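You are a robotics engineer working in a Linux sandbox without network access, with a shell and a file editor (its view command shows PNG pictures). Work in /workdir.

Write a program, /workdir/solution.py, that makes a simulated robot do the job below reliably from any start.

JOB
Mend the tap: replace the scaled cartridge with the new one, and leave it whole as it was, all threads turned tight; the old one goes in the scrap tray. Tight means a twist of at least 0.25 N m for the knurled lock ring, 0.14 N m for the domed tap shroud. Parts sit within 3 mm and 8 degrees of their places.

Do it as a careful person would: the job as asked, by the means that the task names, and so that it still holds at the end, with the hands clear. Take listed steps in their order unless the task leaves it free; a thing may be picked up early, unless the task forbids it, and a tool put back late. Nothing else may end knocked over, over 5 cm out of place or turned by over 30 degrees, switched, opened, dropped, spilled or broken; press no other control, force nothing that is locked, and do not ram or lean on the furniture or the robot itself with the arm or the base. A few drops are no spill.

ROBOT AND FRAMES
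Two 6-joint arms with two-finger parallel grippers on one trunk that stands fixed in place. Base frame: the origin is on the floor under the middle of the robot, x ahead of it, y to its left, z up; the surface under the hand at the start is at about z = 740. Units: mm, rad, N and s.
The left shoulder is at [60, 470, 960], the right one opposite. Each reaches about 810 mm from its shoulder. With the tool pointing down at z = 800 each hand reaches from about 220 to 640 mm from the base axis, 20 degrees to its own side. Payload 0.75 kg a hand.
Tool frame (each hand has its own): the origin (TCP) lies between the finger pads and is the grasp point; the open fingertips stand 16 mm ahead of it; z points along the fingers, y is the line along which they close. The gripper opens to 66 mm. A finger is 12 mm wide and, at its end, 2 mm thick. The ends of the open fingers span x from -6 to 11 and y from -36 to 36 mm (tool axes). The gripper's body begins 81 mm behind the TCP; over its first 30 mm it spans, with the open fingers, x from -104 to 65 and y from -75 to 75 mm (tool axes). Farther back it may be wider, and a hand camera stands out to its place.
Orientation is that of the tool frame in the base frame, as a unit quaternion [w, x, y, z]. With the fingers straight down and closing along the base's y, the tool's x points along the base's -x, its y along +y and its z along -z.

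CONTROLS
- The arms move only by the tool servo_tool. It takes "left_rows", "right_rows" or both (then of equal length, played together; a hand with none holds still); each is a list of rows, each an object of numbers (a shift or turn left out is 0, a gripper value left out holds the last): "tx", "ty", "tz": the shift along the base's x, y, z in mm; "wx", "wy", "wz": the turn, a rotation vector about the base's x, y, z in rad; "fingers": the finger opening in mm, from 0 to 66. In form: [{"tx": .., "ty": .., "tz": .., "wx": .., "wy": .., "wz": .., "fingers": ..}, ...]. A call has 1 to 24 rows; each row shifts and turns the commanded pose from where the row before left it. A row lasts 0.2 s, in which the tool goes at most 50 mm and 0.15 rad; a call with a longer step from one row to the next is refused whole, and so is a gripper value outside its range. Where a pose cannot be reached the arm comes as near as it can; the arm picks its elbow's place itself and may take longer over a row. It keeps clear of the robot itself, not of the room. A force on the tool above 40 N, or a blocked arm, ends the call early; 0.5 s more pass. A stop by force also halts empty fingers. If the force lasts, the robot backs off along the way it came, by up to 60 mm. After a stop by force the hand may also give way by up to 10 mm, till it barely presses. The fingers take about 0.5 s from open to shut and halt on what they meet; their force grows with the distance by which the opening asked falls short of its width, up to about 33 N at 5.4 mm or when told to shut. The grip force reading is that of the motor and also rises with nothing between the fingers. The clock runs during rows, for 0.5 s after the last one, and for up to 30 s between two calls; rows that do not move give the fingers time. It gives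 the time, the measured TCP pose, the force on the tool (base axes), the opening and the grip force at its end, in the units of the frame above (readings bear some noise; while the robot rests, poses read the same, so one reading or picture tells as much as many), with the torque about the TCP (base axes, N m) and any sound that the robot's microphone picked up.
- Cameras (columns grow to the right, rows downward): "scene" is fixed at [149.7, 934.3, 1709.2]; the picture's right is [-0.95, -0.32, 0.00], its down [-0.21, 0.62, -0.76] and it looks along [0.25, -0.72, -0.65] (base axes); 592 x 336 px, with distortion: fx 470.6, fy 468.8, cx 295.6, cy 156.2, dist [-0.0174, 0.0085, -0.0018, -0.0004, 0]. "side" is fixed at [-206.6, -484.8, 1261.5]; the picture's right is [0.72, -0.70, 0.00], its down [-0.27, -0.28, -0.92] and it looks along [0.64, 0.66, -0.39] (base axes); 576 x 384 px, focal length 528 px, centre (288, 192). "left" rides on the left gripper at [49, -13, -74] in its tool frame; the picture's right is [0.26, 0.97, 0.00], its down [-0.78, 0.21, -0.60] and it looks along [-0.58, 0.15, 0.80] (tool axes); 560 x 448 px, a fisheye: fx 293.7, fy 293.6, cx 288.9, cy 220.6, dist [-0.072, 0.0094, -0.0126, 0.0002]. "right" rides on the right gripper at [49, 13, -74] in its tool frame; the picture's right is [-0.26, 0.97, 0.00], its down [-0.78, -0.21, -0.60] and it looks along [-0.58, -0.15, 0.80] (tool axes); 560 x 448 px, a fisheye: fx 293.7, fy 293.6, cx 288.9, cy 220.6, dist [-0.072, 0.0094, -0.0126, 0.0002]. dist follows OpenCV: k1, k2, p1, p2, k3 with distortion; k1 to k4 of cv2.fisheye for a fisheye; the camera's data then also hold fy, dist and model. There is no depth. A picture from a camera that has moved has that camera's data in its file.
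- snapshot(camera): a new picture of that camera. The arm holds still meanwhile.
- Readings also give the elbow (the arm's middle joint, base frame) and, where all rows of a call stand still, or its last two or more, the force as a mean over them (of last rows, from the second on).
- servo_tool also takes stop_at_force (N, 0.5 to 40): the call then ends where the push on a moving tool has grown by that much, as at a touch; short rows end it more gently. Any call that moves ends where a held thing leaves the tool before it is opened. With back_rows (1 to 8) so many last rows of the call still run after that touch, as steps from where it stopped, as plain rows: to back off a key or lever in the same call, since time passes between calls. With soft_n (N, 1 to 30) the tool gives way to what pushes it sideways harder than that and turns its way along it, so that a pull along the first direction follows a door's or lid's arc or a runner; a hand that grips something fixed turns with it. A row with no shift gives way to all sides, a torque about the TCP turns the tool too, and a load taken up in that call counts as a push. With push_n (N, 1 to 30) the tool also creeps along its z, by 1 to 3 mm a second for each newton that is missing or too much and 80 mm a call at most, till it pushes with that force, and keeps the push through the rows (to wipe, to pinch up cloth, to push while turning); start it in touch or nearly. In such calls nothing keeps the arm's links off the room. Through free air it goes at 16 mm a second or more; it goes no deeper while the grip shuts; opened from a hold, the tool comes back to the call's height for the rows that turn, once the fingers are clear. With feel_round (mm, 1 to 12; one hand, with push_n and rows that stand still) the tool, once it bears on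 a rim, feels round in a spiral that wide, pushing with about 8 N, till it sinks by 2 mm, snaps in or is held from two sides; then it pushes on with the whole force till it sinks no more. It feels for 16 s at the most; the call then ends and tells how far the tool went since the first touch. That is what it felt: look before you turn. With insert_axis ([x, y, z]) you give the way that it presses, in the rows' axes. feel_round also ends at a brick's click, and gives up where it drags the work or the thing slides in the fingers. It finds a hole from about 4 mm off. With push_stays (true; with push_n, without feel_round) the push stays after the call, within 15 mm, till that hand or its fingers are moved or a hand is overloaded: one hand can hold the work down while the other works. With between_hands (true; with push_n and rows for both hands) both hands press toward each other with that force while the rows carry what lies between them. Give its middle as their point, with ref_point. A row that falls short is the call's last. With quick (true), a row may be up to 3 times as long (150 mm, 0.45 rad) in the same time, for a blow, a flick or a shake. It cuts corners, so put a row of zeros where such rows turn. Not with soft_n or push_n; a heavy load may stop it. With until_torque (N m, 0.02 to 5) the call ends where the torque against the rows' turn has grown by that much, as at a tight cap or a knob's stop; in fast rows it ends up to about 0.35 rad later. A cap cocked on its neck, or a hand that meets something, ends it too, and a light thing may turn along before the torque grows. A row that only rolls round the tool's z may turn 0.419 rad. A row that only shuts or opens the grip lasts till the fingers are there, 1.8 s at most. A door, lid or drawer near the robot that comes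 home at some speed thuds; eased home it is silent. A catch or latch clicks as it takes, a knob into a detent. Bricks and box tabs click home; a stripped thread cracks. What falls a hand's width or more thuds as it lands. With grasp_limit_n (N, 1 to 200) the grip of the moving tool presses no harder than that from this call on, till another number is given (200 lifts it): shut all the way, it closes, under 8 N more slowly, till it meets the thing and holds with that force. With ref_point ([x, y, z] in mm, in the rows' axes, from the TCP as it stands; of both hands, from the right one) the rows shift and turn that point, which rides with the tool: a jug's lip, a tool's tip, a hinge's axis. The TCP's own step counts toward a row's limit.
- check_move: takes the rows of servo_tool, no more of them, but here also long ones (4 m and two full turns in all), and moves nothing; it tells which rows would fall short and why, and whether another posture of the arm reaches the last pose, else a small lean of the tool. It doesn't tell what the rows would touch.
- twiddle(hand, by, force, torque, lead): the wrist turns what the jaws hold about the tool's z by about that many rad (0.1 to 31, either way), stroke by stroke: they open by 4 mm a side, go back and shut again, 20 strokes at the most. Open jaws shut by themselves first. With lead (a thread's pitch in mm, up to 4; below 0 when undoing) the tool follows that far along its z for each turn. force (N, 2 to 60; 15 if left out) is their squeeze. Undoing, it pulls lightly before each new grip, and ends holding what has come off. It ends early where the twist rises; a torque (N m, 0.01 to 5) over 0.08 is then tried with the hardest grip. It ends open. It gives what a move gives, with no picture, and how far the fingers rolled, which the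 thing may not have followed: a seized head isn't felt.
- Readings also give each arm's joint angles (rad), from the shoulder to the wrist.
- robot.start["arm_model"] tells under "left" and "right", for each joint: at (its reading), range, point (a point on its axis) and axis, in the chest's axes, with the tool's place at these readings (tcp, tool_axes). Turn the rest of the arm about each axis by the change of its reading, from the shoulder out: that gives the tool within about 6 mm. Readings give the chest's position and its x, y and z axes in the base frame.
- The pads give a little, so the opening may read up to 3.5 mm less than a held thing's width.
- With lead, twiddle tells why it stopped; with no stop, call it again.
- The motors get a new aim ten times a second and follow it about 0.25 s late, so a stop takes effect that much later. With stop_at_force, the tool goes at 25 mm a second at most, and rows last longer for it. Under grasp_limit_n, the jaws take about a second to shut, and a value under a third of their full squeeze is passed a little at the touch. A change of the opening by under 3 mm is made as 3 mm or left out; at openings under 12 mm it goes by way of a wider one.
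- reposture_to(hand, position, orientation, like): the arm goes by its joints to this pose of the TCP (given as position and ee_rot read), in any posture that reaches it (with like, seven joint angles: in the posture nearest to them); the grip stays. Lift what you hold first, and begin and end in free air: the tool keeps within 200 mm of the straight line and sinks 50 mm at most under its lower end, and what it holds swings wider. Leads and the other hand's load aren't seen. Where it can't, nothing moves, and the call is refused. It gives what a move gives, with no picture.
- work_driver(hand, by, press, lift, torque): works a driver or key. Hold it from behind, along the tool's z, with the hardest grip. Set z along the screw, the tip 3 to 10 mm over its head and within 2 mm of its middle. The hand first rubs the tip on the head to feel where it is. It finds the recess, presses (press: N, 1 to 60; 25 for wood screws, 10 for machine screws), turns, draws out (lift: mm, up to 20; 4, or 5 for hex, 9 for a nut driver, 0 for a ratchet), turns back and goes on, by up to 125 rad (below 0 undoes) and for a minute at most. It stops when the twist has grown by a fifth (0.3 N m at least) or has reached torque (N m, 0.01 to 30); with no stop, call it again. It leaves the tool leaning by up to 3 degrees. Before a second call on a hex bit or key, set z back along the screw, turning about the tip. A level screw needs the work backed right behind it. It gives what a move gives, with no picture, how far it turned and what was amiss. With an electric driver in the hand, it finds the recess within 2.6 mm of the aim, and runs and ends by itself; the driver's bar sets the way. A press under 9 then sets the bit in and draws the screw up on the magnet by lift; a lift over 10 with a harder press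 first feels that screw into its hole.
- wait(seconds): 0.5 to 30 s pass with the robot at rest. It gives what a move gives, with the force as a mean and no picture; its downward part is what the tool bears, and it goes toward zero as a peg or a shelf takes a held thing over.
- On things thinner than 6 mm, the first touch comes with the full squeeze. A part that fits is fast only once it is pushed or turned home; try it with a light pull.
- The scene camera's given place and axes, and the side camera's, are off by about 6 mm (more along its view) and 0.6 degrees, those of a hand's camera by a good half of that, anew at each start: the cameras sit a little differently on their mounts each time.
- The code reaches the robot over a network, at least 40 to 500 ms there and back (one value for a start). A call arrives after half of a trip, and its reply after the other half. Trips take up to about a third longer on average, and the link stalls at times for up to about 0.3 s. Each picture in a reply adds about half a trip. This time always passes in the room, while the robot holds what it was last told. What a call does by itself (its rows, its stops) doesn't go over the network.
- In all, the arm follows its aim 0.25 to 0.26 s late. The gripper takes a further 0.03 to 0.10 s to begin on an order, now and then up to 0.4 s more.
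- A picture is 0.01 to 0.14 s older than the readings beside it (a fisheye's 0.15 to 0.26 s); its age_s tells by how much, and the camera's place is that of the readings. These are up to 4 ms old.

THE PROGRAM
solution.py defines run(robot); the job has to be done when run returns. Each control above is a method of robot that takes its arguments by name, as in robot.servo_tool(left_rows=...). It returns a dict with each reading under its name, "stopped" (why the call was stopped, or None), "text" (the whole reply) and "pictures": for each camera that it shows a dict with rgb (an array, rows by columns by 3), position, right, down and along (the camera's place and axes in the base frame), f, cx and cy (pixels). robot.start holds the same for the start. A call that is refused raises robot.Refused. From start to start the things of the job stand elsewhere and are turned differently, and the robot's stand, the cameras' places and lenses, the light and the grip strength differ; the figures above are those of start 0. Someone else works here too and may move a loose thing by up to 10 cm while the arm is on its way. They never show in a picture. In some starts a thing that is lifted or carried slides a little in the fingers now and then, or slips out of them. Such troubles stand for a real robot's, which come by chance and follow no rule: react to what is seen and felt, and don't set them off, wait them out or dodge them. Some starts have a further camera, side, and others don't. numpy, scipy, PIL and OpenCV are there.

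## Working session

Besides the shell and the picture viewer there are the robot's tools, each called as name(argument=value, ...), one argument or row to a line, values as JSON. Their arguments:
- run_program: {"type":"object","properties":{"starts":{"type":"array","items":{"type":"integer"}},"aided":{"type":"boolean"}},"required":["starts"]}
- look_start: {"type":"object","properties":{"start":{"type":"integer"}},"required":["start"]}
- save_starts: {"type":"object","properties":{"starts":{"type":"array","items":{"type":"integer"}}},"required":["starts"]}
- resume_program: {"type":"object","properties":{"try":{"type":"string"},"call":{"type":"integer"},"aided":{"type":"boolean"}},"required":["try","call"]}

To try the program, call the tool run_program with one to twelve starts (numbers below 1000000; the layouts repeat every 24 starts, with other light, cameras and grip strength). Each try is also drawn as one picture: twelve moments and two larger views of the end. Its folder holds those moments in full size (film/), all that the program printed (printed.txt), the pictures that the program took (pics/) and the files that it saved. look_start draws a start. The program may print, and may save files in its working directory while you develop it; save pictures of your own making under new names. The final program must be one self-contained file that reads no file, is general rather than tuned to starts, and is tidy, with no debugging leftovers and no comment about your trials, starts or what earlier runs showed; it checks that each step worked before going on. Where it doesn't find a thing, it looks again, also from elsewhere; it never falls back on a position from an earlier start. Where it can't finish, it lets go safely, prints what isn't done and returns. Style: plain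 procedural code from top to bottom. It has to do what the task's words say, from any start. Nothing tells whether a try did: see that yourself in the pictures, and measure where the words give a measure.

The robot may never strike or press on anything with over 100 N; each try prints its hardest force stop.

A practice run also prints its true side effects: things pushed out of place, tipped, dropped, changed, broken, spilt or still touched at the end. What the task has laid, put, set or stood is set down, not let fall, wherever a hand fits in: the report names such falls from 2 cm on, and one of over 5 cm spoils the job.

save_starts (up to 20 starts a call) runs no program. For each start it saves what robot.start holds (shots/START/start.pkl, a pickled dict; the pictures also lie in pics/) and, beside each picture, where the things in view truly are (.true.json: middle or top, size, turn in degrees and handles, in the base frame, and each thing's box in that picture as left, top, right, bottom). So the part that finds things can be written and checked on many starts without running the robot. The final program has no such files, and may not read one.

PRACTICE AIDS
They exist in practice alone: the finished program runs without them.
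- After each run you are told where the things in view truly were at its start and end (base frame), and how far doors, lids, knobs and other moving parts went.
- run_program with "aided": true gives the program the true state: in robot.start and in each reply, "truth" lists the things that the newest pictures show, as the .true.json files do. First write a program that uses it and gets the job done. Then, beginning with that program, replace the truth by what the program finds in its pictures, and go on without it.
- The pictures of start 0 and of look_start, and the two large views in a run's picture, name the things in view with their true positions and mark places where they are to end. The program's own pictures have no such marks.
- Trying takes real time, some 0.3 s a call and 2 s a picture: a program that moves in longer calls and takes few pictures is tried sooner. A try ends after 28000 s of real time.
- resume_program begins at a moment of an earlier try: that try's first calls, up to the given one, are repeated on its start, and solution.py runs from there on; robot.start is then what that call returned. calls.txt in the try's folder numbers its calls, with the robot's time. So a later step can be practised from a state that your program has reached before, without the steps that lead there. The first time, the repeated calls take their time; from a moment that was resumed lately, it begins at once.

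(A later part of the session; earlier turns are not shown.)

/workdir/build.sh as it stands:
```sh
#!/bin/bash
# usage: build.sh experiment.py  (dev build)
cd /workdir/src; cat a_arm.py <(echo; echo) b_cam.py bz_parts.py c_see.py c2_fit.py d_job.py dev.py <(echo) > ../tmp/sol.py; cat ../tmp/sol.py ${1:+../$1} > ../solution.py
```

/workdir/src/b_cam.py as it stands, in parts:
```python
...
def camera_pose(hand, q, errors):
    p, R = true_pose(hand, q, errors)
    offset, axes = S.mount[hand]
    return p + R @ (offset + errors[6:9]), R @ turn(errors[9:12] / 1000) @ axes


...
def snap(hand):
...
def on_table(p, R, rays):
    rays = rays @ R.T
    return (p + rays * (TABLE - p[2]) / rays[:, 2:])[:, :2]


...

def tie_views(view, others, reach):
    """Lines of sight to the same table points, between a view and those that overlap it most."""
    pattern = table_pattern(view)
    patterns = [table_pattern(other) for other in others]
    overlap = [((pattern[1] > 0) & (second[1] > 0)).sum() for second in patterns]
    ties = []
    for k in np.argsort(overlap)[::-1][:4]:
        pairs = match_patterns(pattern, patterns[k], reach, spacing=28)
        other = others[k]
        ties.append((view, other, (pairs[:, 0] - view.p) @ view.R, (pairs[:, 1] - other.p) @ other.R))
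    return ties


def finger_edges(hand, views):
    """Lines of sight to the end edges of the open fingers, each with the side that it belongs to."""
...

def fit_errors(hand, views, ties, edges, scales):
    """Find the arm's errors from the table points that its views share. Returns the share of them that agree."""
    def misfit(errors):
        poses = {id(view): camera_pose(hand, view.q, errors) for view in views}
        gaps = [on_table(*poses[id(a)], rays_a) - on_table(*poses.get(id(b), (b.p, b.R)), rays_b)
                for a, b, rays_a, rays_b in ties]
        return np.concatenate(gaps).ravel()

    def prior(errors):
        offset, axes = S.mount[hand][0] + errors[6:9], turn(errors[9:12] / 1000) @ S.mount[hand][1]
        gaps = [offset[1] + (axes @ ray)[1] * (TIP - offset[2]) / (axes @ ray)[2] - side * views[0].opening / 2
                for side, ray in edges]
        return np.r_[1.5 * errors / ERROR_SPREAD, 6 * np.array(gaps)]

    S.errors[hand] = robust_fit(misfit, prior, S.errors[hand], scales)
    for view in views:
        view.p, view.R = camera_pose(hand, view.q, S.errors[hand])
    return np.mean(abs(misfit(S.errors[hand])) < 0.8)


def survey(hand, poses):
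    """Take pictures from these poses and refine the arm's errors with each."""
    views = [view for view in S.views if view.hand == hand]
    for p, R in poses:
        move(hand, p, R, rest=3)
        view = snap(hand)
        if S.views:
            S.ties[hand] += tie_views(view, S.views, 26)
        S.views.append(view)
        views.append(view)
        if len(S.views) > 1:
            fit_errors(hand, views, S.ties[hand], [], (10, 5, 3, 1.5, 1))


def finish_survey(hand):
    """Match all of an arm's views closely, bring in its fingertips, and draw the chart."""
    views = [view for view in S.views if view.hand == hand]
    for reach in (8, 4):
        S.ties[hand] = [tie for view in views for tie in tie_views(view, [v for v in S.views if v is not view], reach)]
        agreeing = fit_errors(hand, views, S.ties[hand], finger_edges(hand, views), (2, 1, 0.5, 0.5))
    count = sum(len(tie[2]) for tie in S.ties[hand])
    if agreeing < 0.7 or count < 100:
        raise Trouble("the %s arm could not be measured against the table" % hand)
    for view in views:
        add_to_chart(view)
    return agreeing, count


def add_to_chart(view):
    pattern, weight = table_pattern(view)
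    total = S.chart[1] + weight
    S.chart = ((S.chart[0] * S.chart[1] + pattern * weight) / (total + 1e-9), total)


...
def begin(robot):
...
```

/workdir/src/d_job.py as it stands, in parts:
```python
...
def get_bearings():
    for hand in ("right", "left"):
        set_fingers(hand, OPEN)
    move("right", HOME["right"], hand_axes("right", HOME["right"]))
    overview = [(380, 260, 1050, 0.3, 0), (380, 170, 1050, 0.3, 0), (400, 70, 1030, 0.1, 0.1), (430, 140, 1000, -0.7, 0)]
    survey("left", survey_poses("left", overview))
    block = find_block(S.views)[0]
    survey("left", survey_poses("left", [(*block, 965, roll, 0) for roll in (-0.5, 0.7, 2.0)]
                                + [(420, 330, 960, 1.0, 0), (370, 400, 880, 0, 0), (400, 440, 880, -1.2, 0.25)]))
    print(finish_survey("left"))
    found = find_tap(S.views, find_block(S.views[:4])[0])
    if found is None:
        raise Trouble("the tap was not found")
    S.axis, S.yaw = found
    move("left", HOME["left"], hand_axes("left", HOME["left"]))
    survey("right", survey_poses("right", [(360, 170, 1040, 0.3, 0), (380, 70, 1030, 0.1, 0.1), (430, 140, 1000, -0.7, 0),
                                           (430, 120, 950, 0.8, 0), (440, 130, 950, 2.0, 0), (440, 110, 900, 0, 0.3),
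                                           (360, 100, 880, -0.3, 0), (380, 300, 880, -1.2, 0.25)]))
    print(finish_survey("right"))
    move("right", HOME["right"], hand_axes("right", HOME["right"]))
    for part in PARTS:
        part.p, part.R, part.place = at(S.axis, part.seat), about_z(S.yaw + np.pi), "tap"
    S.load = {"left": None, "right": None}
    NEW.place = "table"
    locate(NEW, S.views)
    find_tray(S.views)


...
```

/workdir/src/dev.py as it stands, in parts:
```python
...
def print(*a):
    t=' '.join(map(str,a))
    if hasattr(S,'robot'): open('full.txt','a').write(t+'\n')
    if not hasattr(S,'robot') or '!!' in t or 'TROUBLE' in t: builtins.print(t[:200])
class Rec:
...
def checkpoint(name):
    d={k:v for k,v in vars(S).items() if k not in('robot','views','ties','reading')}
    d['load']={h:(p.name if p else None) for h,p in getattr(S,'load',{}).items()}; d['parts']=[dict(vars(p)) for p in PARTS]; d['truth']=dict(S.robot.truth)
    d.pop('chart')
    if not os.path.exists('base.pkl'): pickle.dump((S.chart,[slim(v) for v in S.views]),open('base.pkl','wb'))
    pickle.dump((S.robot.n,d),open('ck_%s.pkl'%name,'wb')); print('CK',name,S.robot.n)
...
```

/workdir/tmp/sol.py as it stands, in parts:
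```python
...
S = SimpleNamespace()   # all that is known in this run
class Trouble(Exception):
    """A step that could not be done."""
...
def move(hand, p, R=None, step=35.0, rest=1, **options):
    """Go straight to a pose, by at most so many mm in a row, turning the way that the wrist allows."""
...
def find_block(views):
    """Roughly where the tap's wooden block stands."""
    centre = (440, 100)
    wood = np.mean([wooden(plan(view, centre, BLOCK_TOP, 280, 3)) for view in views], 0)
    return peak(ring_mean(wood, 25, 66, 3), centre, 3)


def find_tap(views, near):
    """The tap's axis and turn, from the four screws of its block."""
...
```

View /workdir/tmp/a.png

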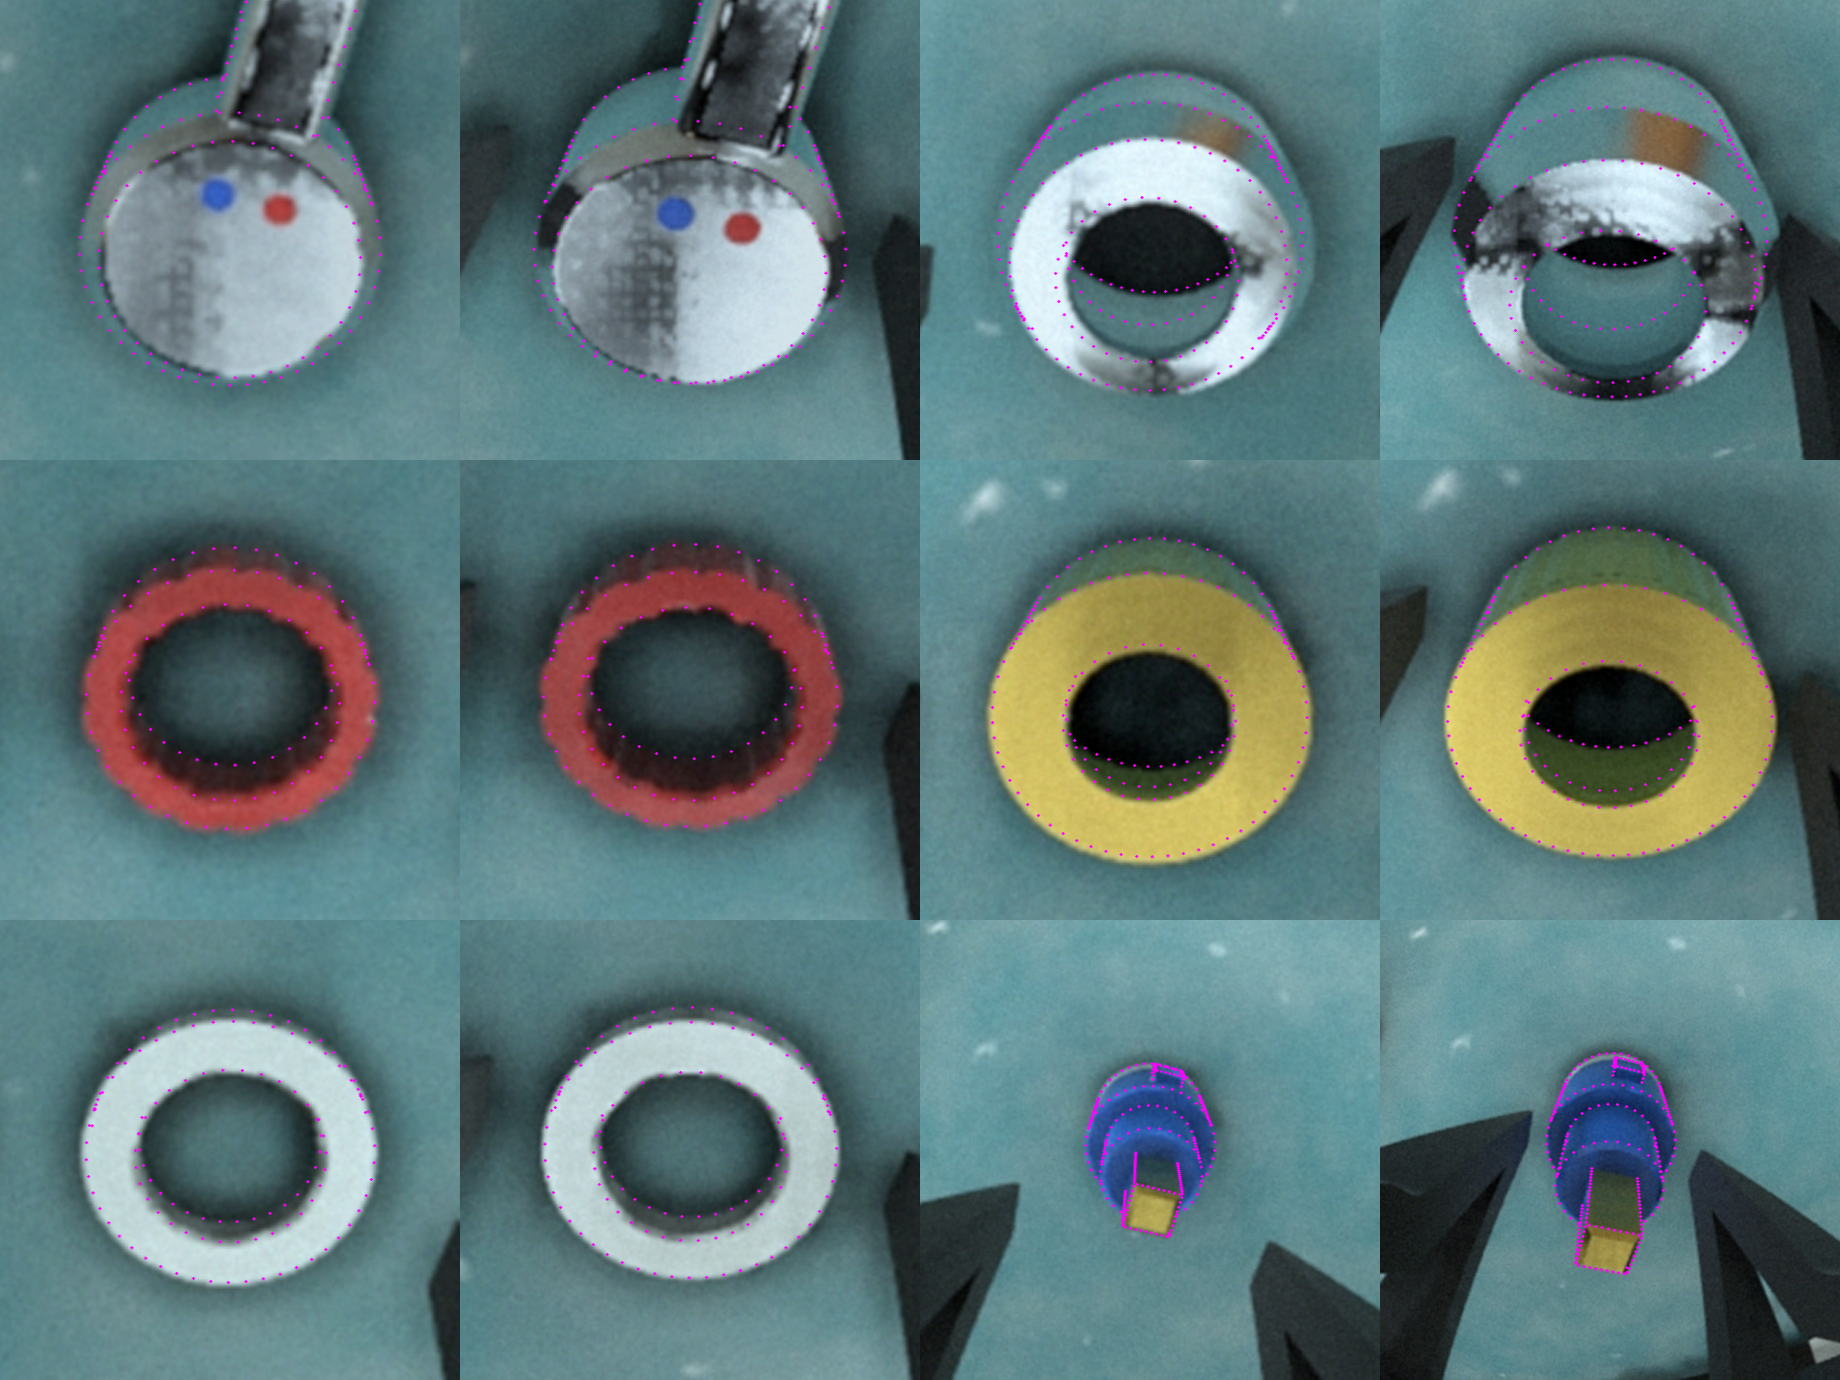

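```bash
cd /workdir; python3 - <<'E'
s=open('src/b_cam.py').read()
a=s.index('def survey(hand, poses):'); b=s.index('def add_to_chart')
s=s[:a]+'''def survey(hand, poses):
    """Take pictures from these poses and refine the arm's errors with each."""
    views = [view for view in S.views if view.hand == hand]
    for p, R in poses:
        move(hand, p, R, rest=3)
        view = snap(hand)
        S.ties[hand] += tie_views(view, views, 26)
        S.views.append(view)
        views.append(view)
        if S.ties[hand]:
            fit_errors(hand, views, S.ties[hand], [], (10, 5, 3, 1.5, 1))


def finish_survey(hand):
    """Match an arm's views closely with each other and with the other arm's, bring in its fingertips, and draw the chart."""
    views = [view for view in S.views if view.hand == hand]
    foreign = [view for view in S.views if view.hand != hand]
    for reach, far, scales in ((8, 45, (30, 15, 8, 4, 2, 1)), (4, 8, (2, 1, 0.5, 0.5))):
        own = [tie for view in views for tie in tie_views(view, [v for v in views if v is not view], reach)]
        shared = [tie for view in views for tie in tie_views(view, foreign, far, 2)]
        fit_errors(hand, views, own + shared, finger_edges(hand, views), scales)
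    for ties in (own, shared) if foreign else (own,):
        agreeing = abs(tie_gaps(ties, {})) < 0.8
        print('ties', agreeing.mean(), len(agreeing))
        if agreeing.sum() < max(100, 0.6 * len(agreeing)):
            raise Trouble("the %s arm could not be measured against the table" % hand)
    for view in views:
        add_to_chart(view)


'''+s[b:]
s=s.replace("def tie_views(view, others, reach):","def tie_views(view, others, reach, count=4):").replace("np.argsort(overlap)[::-1][:4]","np.argsort(overlap)[::-1][:count]")
a=s.index('def fit_errors'); b=s.index('    def prior(errors):')
s=s[:a]+'''def tie_gaps(ties, poses):
    """How far apart tied lines of sight meet the table, if some views had these poses."""
    return np.concatenate([on_table(*poses.get(id(a), (a.p, a.R)), rays_a) - on_table(*poses.get(id(b), (b.p, b.R)), rays_b)
                           for a, b, rays_a, rays_b in ties]).ravel()


def fit_errors(hand, views, ties, edges, scales):
    """Find the arm's errors from the table points that its views share."""
    def misfit(errors):
        return tie_gaps(ties, {id(view): camera_pose(hand, view.q, errors) for view in views})

'''+s[b:]
s=s.replace("    return np.mean(abs(misfit(S.errors[hand])) < 0.8)\n","")
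open('src/b_cam.py','w').write(s)
s=open('src/d_job.py').read()
s=s.replace('print(finish_survey("left"))','finish_survey("left")').replace('print(finish_survey("right"))','finish_survey("right")')
s=s.replace('''    found = find_tap(S.views, find_block(S.views[:4])[0])
    if found is None:
        raise Trouble("the tap was not found")
    S.axis, S.yaw = found
''','''    found = find_tap(S.views, find_block(S.views[:4])[0])
    S.axis, S.yaw = found or (block, 0)
    print('!!', found, block)
''')
open('src/d_job.py','w').write(s)
E
cat > tmp/f2.py <<'E'

def locate(part,views): pass
def find_tray(views): pass
def run(robot):
    begin(Rec(robot)); t=time.process_time()
    try: get_bearings()
    except Trouble as e: print('TROUBLE',e)
    print('cpu',time.process_time()-t,S.errors); checkpoint('s0')
E
./build.sh tmp/f2.py
```

```text
(no output)
```

run_program(
  starts=[4,5,7,8,9,13,14,17,18,21,30,47],
  aided=true,
)

```text
start 4: the program ran to its end; ended at 93 s after 41 calls; force stops 0; side effects: none; picture: runs/024_start4/film.png
truly, at the start (base frame, mm): new cartridge middle [490.0, 20.0, 779.0], turned -128.0 degrees; domed tap shroud middle [470.0, 135.0, 864.0], turned -90.0 degrees; tap lever middle [434.0, 135.0, 902.0], turned -90.0 degrees; scrap tray top [475.0, -140.0, 744.0], turned -90.0 degrees; scrap tray middle [475.0, -140.0, 751.0], turned -90.0 degrees
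truly, at the end (base frame, mm): new cartridge middle [490.0, 20.0, 779.0], turned -128.0 degrees; domed tap shroud middle [470.0, 135.0, 864.0], turned -90.0 degrees; tap lever middle [434.0, 135.0, 902.0], turned -90.0 degrees; scrap tray top [475.0, -140.0, 744.0], turned -90.0 degrees; scrap tray middle [475.0, -140.0, 751.0], turned -90.0 degrees
!! None [465.32 141.65]

start 5: the program ran to its end; ended at 87 s after 41 calls; force stops 0; side effects: none; picture: runs/024_start5/film.png
truly, at the start (base frame, mm): new cartridge middle [398.0, 183.0, 779.0], turned 13.0 degrees; domed tap shroud middle [470.0, 135.0, 864.0], turned -90.0 degrees; tap lever middle [434.0, 135.0, 902.0], turned -90.0 degrees; scrap tray top [475.0, -140.0, 744.0], turned -90.0 degrees; scrap tray middle [475.0, -140.0, 751.0], turned -90.0 degrees
truly, at the end (base frame, mm): new cartridge middle [398.0, 183.0, 779.0], turned 13.0 degrees; domed tap shroud middle [470.0, 135.0, 864.0], turned -90.0 degrees; tap lever middle [434.0, 135.0, 902.0], turned -90.0 degrees; scrap tray top [475.0, -140.0, 744.0], turned -90.0 degrees; scrap tray middle [475.0, -140.0, 751.0], turned -90.0 degrees
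!! None [467.83 136.34]

start 7: the program ran to its end; ended at 92 s after 41 calls; force stops 0; side effects: none; picture: runs/024_start7/film.png
truly, at the start (base frame, mm): new cartridge middle [374.0, -59.0, 779.0], turned 123.0 degrees; domed tap shroud middle [470.0, 135.0, 864.0], turned -90.0 degrees; tap lever middle [434.0, 135.0, 902.0], turned -90.0 degrees; scrap tray top [504.0, -6.0, 744.0], turned 11.0 degrees; scrap tray middle [504.0, -6.0, 751.0], turned 11.0 degrees
truly, at the end (base frame, mm): new cartridge middle [374.0, -59.0, 779.0], turned 123.0 degrees; domed tap shroud middle [470.0, 135.0, 864.0], turned -90.0 degrees; tap lever middle [434.0, 135.0, 902.0], turned -90.0 degrees; scrap tray top [504.0, -6.0, 744.0], turned 11.0 degrees
!! (array([458.63, 124.53]), np.float64(-0.018232375558387758)) [449.23 121.85]

start 8: the program ran to its end; ended at 86 s after 41 calls; force stops 0; side effects: none; picture: runs/024_start8/film.png
truly, at the start (base frame, mm): new cartridge middle [367.0, 128.0, 779.0], turned -164.0 degrees; domed tap shroud middle [470.0, 135.0, 864.0], turned -90.0 degrees; tap lever middle [434.0, 135.0, 902.0], turned -90.0 degrees; scrap tray top [426.0, -50.0, 744.0], turned -122.0 degrees; scrap tray middle [426.0, -50.0, 751.0], turned -122.0 degrees
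truly, at the end (base frame, mm): new cartridge middle [367.0, 128.0, 779.0], turned -164.0 degrees; domed tap shroud middle [470.0, 135.0, 864.0], turned -90.0 degrees; tap lever middle [434.0, 135.0, 902.0], turned -90.0 degrees; scrap tray top [426.0, -50.0, 744.0], turned -122.0 degrees; scrap tray middle [426.0, -50.0, 751.0], turned -122.0 degrees
!! (array([461.23, 126.15]), np.float64(-0.01847547507057447)) [454.56 126.02]

start 9: the program ran to its end; ended at 88 s after 41 calls; force stops 0; side effects: none; picture: runs/024_start9/film.png
truly, at the start (base frame, mm): new cartridge middle [396.0, -23.0, 779.0], turned 143.0 degrees; domed tap shroud middle [470.0, 135.0, 864.0], turned -90.0 degrees; tap lever middle [434.0, 135.0, 902.0], turned -90.0 degrees; scrap tray top [475.0, -140.0, 744.0], turned -90.0 degrees; scrap tray middle [475.0, -140.0, 751.0], turned -90.0 degrees
truly, at the end (base frame, mm): new cartridge middle [396.0, -23.0, 779.0], turned 143.0 degrees; domed tap shroud middle [470.0, 135.0, 864.0], turned -90.0 degrees; tap lever middle [434.0, 135.0, 902.0], turned -90.0 degrees; scrap tray top [475.0, -140.0, 744.0], turned -90.0 degrees; scrap tray middle [475.0, -140.0, 751.0], turned -90.0 degrees
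!! (array([476.6, 147.8]), np.float64(0.019865970313748812)) [469.6 146.2]

start 13: the program ran to its end; ended at 99 s after 41 calls; force stops 0; side effects: none; picture: runs/024_start13/film.png
truly, at the start (base frame, mm): new cartridge middle [528.0, 14.0, 779.0], turned 98.0 degrees; domed tap shroud middle [470.0, 135.0, 864.0], turned -90.0 degrees; tap lever middle [434.0, 135.0, 902.0], turned -90.0 degrees; scrap tray top [475.0, -140.0, 744.0], turned -90.0 degrees; scrap tray middle [475.0, -140.0, 751.0], turned -90.0 degrees
truly, at the end (base frame, mm): new cartridge middle [528.0, 14.0, 779.0], turned 98.0 degrees; domed tap shroud middle [470.0, 135.0, 864.0], turned -90.0 degrees; tap lever middle [434.0, 135.0, 902.0], turned -90.0 degrees; scrap tray top [475.0, -140.0, 744.0], turned -90.0 degrees; scrap tray middle [475.0, -140.0, 751.0], turned -90.0 degrees
!! (array([482.47, 138.15]), np.float64(0.0022327956551713127)) [473.72 140.14]

start 14: the program ran to its end; ended at 97 s after 41 calls; force stops 0; side effects: none; picture: runs/024_start14/film.png
truly, at the start (base frame, mm): new cartridge middle [448.0, 38.0, 779.0], turned -10.0 degrees; domed tap shroud middle [520.0, 135.0, 864.0], turned -90.0 degrees; tap lever middle [484.0, 135.0, 902.0], turned -90.0 degrees; scrap tray top [525.0, -140.0, 744.0], turned -90.0 degrees; scrap tray middle [525.0, -140.0, 751.0], turned -90.0 degrees
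truly, at the end (base frame, mm): new cartridge middle [448.0, 38.0, 779.0], turned -10.0 degrees; domed tap shroud middle [520.0, 135.0, 864.0], turned -90.0 degrees; tap lever middle [484.0, 135.0, 902.0], turned -90.0 degrees; scrap tray top [525.0, -140.0, 744.0], turned -90.0 degrees; scrap tray middle [525.0, -140.0, 751.0], turned -90.0 degrees
!! None [513.51 133.26]

start 17: the program ran to its end; ended at 88 s after 41 calls; force stops 0; side effects: none; picture: runs/024_start17/film.png
truly, at the start (base frame, mm): new cartridge middle [421.0, 263.0, 779.0], turned -107.0 degrees; domed tap shroud middle [520.0, 135.0, 864.0], turned -90.0 degrees; tap lever middle [484.0, 135.0, 902.0], turned -90.0 degrees; scrap tray top [525.0, -140.0, 744.0], turned -90.0 degrees; scrap tray middle [525.0, -140.0, 751.0], turned -90.0 degrees
truly, at the end (base frame, mm): new cartridge middle [421.0, 263.0, 779.0], turned -107.0 degrees; domed tap shroud middle [520.0, 135.0, 864.0], turned -90.0 degrees; tap lever middle [484.0, 135.0, 902.0], turned -90.0 degrees; scrap tray top [525.0, -140.0, 744.0], turned -90.0 degrees; scrap tray middle [525.0, -140.0, 751.0], turned -90.0 degrees
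!! (array([516.9, 133.4]), np.float64(-0.008273430951138805)) [507.69 133.84]

start 18: the program ran to its end; ended at 98 s after 41 calls; force stops 0; side effects: none; picture: runs/024_start18/film.png
truly, at the start (base frame, mm): new cartridge middle [309.0, 93.0, 779.0], turned 177.0 degrees; domed tap shroud middle [470.0, 135.0, 864.0], turned -90.0 degrees; tap lever middle [434.0, 135.0, 902.0], turned -90.0 degrees; scrap tray top [508.0, -77.0, 744.0], turned 150.0 degrees; scrap tray middle [508.0, -77.0, 751.0], turned 150.0 degrees
truly, at the end (base frame, mm): new cartridge middle [309.0, 93.0, 779.0], turned 177.0 degrees; domed tap shroud middle [470.0, 135.0, 864.0], turned -90.0 degrees; tap lever middle [434.0, 135.0, 902.0], turned -90.0 degrees; scrap tray top [508.0, -77.0, 744.0], turned 150.0 degrees; scrap tray middle [508.0, -77.0, 751.0], turned 150.0 degrees
!! (array([467.99, 146.49]), np.float64(0.021314214026949375)) [463.85 147.37]

start 21: the program ran to its end; ended at 94 s after 41 calls; force stops 0; side effects: none; picture: runs/024_start21/film.png
truly, at the start (base frame, mm): new cartridge middle [449.0, 12.0, 779.0], turned 132.0 degrees; domed tap shroud middle [470.0, 135.0, 864.0], turned -90.0 degrees; tap lever middle [434.0, 135.0, 902.0], turned -90.0 degrees; scrap tray top [475.0, -140.0, 744.0], turned -90.0 degrees; scrap tray middle [475.0, -140.0, 751.0], turned -90.0 degrees; tap leaflet middle [723.0, -81.0, 873.0], turned -105.0 degrees
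truly, at the end (base frame, mm): new cartridge middle [449.0, 12.0, 779.0], turned 132.0 degrees; domed tap shroud middle [470.0, 135.0, 864.0], turned -90.0 degrees; tap lever middle [434.0, 135.0, 902.0], turned -90.0 degrees; scrap tray top [475.0, -140.0, 744.0], turned -90.0 degrees; scrap tray middle [475.0, -140.0, 751.0], turned -90.0 degrees
!! (array([475.13, 141.82]), np.float64(0.008413135956957932)) [469.09 140.75]

start 30: the program ran to its end; ended at 99 s after 41 calls; force stops 0; side effects: none; picture: runs/024_start30/film.png
truly, at the start (base frame, mm): new cartridge middle [362.0, 103.0, 779.0], turned 105.0 degrees; domed tap shroud middle [470.0, 135.0, 864.0], turned -90.0 degrees; tap lever middle [434.0, 135.0, 902.0], turned -90.0 degrees; scrap tray top [475.0, -140.0, 744.0], turned -90.0 degrees; scrap tray middle [475.0, -140.0, 751.0], turned -90.0 degrees
truly, at the end (base frame, mm): new cartridge middle [362.0, 103.0, 779.0], turned 105.0 degrees; domed tap shroud middle [470.0, 135.0, 864.0], turned -90.0 degrees; tap lever middle [434.0, 135.0, 902.0], turned -90.0 degrees; scrap tray top [475.0, -140.0, 744.0], turned -90.0 degrees; scrap tray middle [475.0, -140.0, 751.0], turned -90.0 degrees
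!! None [457.29 127.78]

start 47: the program ran to its end; ended at 89 s after 41 calls; force stops 0; side effects: none; picture: runs/024_start47/film.png
truly, at the start (base frame, mm): new cartridge middle [453.0, 169.0, 779.0], turned 123.0 degrees; domed tap shroud middle [470.0, 85.0, 864.0], turned -90.0 degrees; tap lever middle [434.0, 85.0, 902.0], turned -90.0 degrees; scrap tray top [526.0, -96.0, 744.0], turned -7.0 degrees; scrap tray middle [526.0, -96.0, 751.0], turned -7.0 degrees
truly, at the end (base frame, mm): new cartridge middle [453.0, 169.0, 779.0], turned 123.0 degrees; domed tap shroud middle [470.0, 85.0, 864.0], turned -90.0 degrees; tap lever middle [434.0, 85.0, 902.0], turned -90.0 degrees; scrap tray top [526.0, -96.0, 744.0], turned -7.0 degrees; scrap tray middle [526.0, -96.0, 751.0], turned -7.0 degrees
!! (array([461.2 ,  79.93]), np.float64(-0.01435885776696357)) [454.2   83.26]
```

```bash
cd /workdir && ls -la . src tmp && wc -l src/*.py
```

```text
.:
total 96
drwxr-xr-x  8 agent agent  4096 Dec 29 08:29 .
drwxr-xr-x 22 root  root   4096 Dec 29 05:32 ..
-rwxr-xr-x  1 agent agent   229 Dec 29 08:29 build.sh
drwxr-xr-x  2 agent agent  4096 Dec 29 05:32 pics
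drwxr-xr-x 50 agent agent  4096 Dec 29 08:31 runs
drwxr-xr-x 42 agent agent  4096 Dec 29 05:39 shots
-rw-r--r--  1 agent agent 56567 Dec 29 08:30 solution.py
drwxr-xr-x  2 agent agent  4096 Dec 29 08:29 src
drwxr-xr-x  3 agent agent  4096 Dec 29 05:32 start0
drwxr-xr-x  2 agent agent  4096 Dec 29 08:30 tmp

src:
total 76
drwxr-xr-x 2 agent agent  4096 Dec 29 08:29 .
drwxr-xr-x 8 agent agent  4096 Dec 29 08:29 ..
-rw-r--r-- 1 agent agent 10312 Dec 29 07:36 a_arm.py
-rw-r--r-- 1 agent agent 11687 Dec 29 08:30 b_cam.py
-rw-r--r-- 1 agent agent  5453 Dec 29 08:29 bz_parts.py
-rw-r--r-- 1 agent agent  2911 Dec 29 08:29 c2_fit.py
-rw-r--r-- 1 agent agent  3495 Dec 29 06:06 c_see.py
-rw-r--r-- 1 agent agent 18013 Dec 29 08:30 d_job.py
-rw-r--r-- 1 agent agent  4441 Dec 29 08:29 dev.py

tmp:
total 34608
drwxr-xr-x 2 agent agent    4096 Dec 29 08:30 .
drwxr-xr-x 8 agent agent    4096 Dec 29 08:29 ..
-rw-r--r-- 1 agent agent 2574770 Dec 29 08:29 a.png
-rw-r--r-- 1 agent agent 2100021 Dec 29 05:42 b.png
-rw-r--r-- 1 agent agent    2856 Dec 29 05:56 ba1.py
-rw-r--r-- 1 agent agent    4254 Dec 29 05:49 ba2.py
-rw-r--r-- 1 agent agent    1535 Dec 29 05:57 c1.txt
-rw-r--r-- 1 agent agent    1541 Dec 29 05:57 c2.txt
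-rw-r--r-- 1 agent agent    3326 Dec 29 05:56 cal.py
-rw-r--r-- 1 agent agent  102191 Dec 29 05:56 cal0.pkl
-rw-r--r-- 1 agent agent   99957 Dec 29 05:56 cal11.pkl
-rw-r--r-- 1 agent agent  101119 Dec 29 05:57 cal12.pkl
-rw-r--r-- 1 agent agent  101217 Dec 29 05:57 cal6.pkl
-rw-r--r-- 1 agent agent     936 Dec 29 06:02 e1.py
-rw-r--r-- 1 agent agent    1355 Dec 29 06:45 e10.py
-rw-r--r-- 1 agent agent     871 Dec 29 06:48 e11.py
-rw-r--r-- 1 agent agent    1644 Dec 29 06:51 e12.py
-rw-r--r-- 1 agent agent     750 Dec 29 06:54 e13.py
-rw-r--r-- 1 agent agent    2015 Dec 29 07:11 e14.py
-rw-r--r-- 1 agent agent    1096 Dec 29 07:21 e15.py
-rw-r--r-- 1 agent agent     729 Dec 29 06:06 e2.py
-rw-r--r-- 1 agent agent     804 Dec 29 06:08 e3.py
-rw-r--r-- 1 agent agent     780 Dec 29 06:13 e4.py
-rw-r--r-- 1 agent agent    1353 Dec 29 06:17 e5.py
-rw-r--r-- 1 agent agent    1356 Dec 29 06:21 e6.py
-rw-r--r-- 1 agent agent     920 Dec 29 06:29 e7.py
-rw-r--r-- 1 agent agent    1500 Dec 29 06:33 e8.py
-rw-r--r-- 1 agent agent    1049 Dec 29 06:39 e9.py
-rw-r--r-- 1 agent agent     885 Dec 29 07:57 f1.py
-rw-r--r-- 1 agent agent     252 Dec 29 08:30 f2.py
-rw-r--r-- 1 agent agent    2311 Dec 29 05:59 fing.py
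-rw-r--r-- 1 agent agent    2273 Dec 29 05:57 fitk.py
-rw-r--r-- 1 agent agent    1163 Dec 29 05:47 kin.py
-rw-r--r-- 1 agent agent    2035 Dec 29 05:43 lib0.py
-rw-r--r-- 1 agent agent    4036 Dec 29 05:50 lib1.py
-rw-r--r-- 1 agent agent 4119909 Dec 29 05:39 m_left0.png
-rw-r--r-- 1 agent agent 3981077 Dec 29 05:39 m_left1.png
-rw-r--r-- 1 agent agent 3942052 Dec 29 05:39 m_right0.png
-rw-r--r-- 1 agent agent 3936251 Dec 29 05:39 m_right1.png
-rw-r--r-- 1 agent agent 3315413 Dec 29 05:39 m_scene0.png
-rw-r--r-- 1 agent agent 3166486 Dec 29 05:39 m_scene1.png
-rw-r--r-- 1 agent agent 3828647 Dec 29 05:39 m_side0.png
-rw-r--r-- 1 agent agent 3802411 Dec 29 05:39 m_side1.png
-rw-r--r-- 1 agent agent     635 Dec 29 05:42 mont.py
-rw-r--r-- 1 agent agent     586 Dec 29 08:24 mv.py
-rw-r--r-- 1 agent agent    1802 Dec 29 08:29 off.py
-rw-r--r-- 1 agent agent     730 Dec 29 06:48 pl.py
-rw-r--r-- 1 agent agent    1007 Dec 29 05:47 plot.py
-rw-r--r-- 1 agent agent     594 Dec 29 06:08 pv.py
-rw-r--r-- 1 agent agent    1745 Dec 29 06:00 sag.py
-rw-r--r-- 1 agent agent   56315 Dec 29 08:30 sol.py
-rw-r--r-- 1 agent agent     962 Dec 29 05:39 summ.py
-rw-r--r-- 1 agent agent     237 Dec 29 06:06 t1.py
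-rw-r--r-- 1 agent agent     893 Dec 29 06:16 t2.py
-rw-r--r-- 1 agent agent    1260 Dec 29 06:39 t3.py
-rw-r--r-- 1 agent agent    1568 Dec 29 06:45 t4.py
-rw-r--r-- 1 agent agent     619 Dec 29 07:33 t5.py
-rw-r--r-- 1 agent agent     420 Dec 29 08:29 t6.py
-rw-r--r-- 1 agent agent    1929 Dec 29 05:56 tex.py
-rw-r--r-- 1 agent agent    2393 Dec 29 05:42 vis.py
  262 src/a_arm.py
  243 src/b_cam.py
   91 src/bz_parts.py
   51 src/c2_fit.py
   75 src/c_see.py
  421 src/d_job.py
   77 src/dev.py
 1220 total
```

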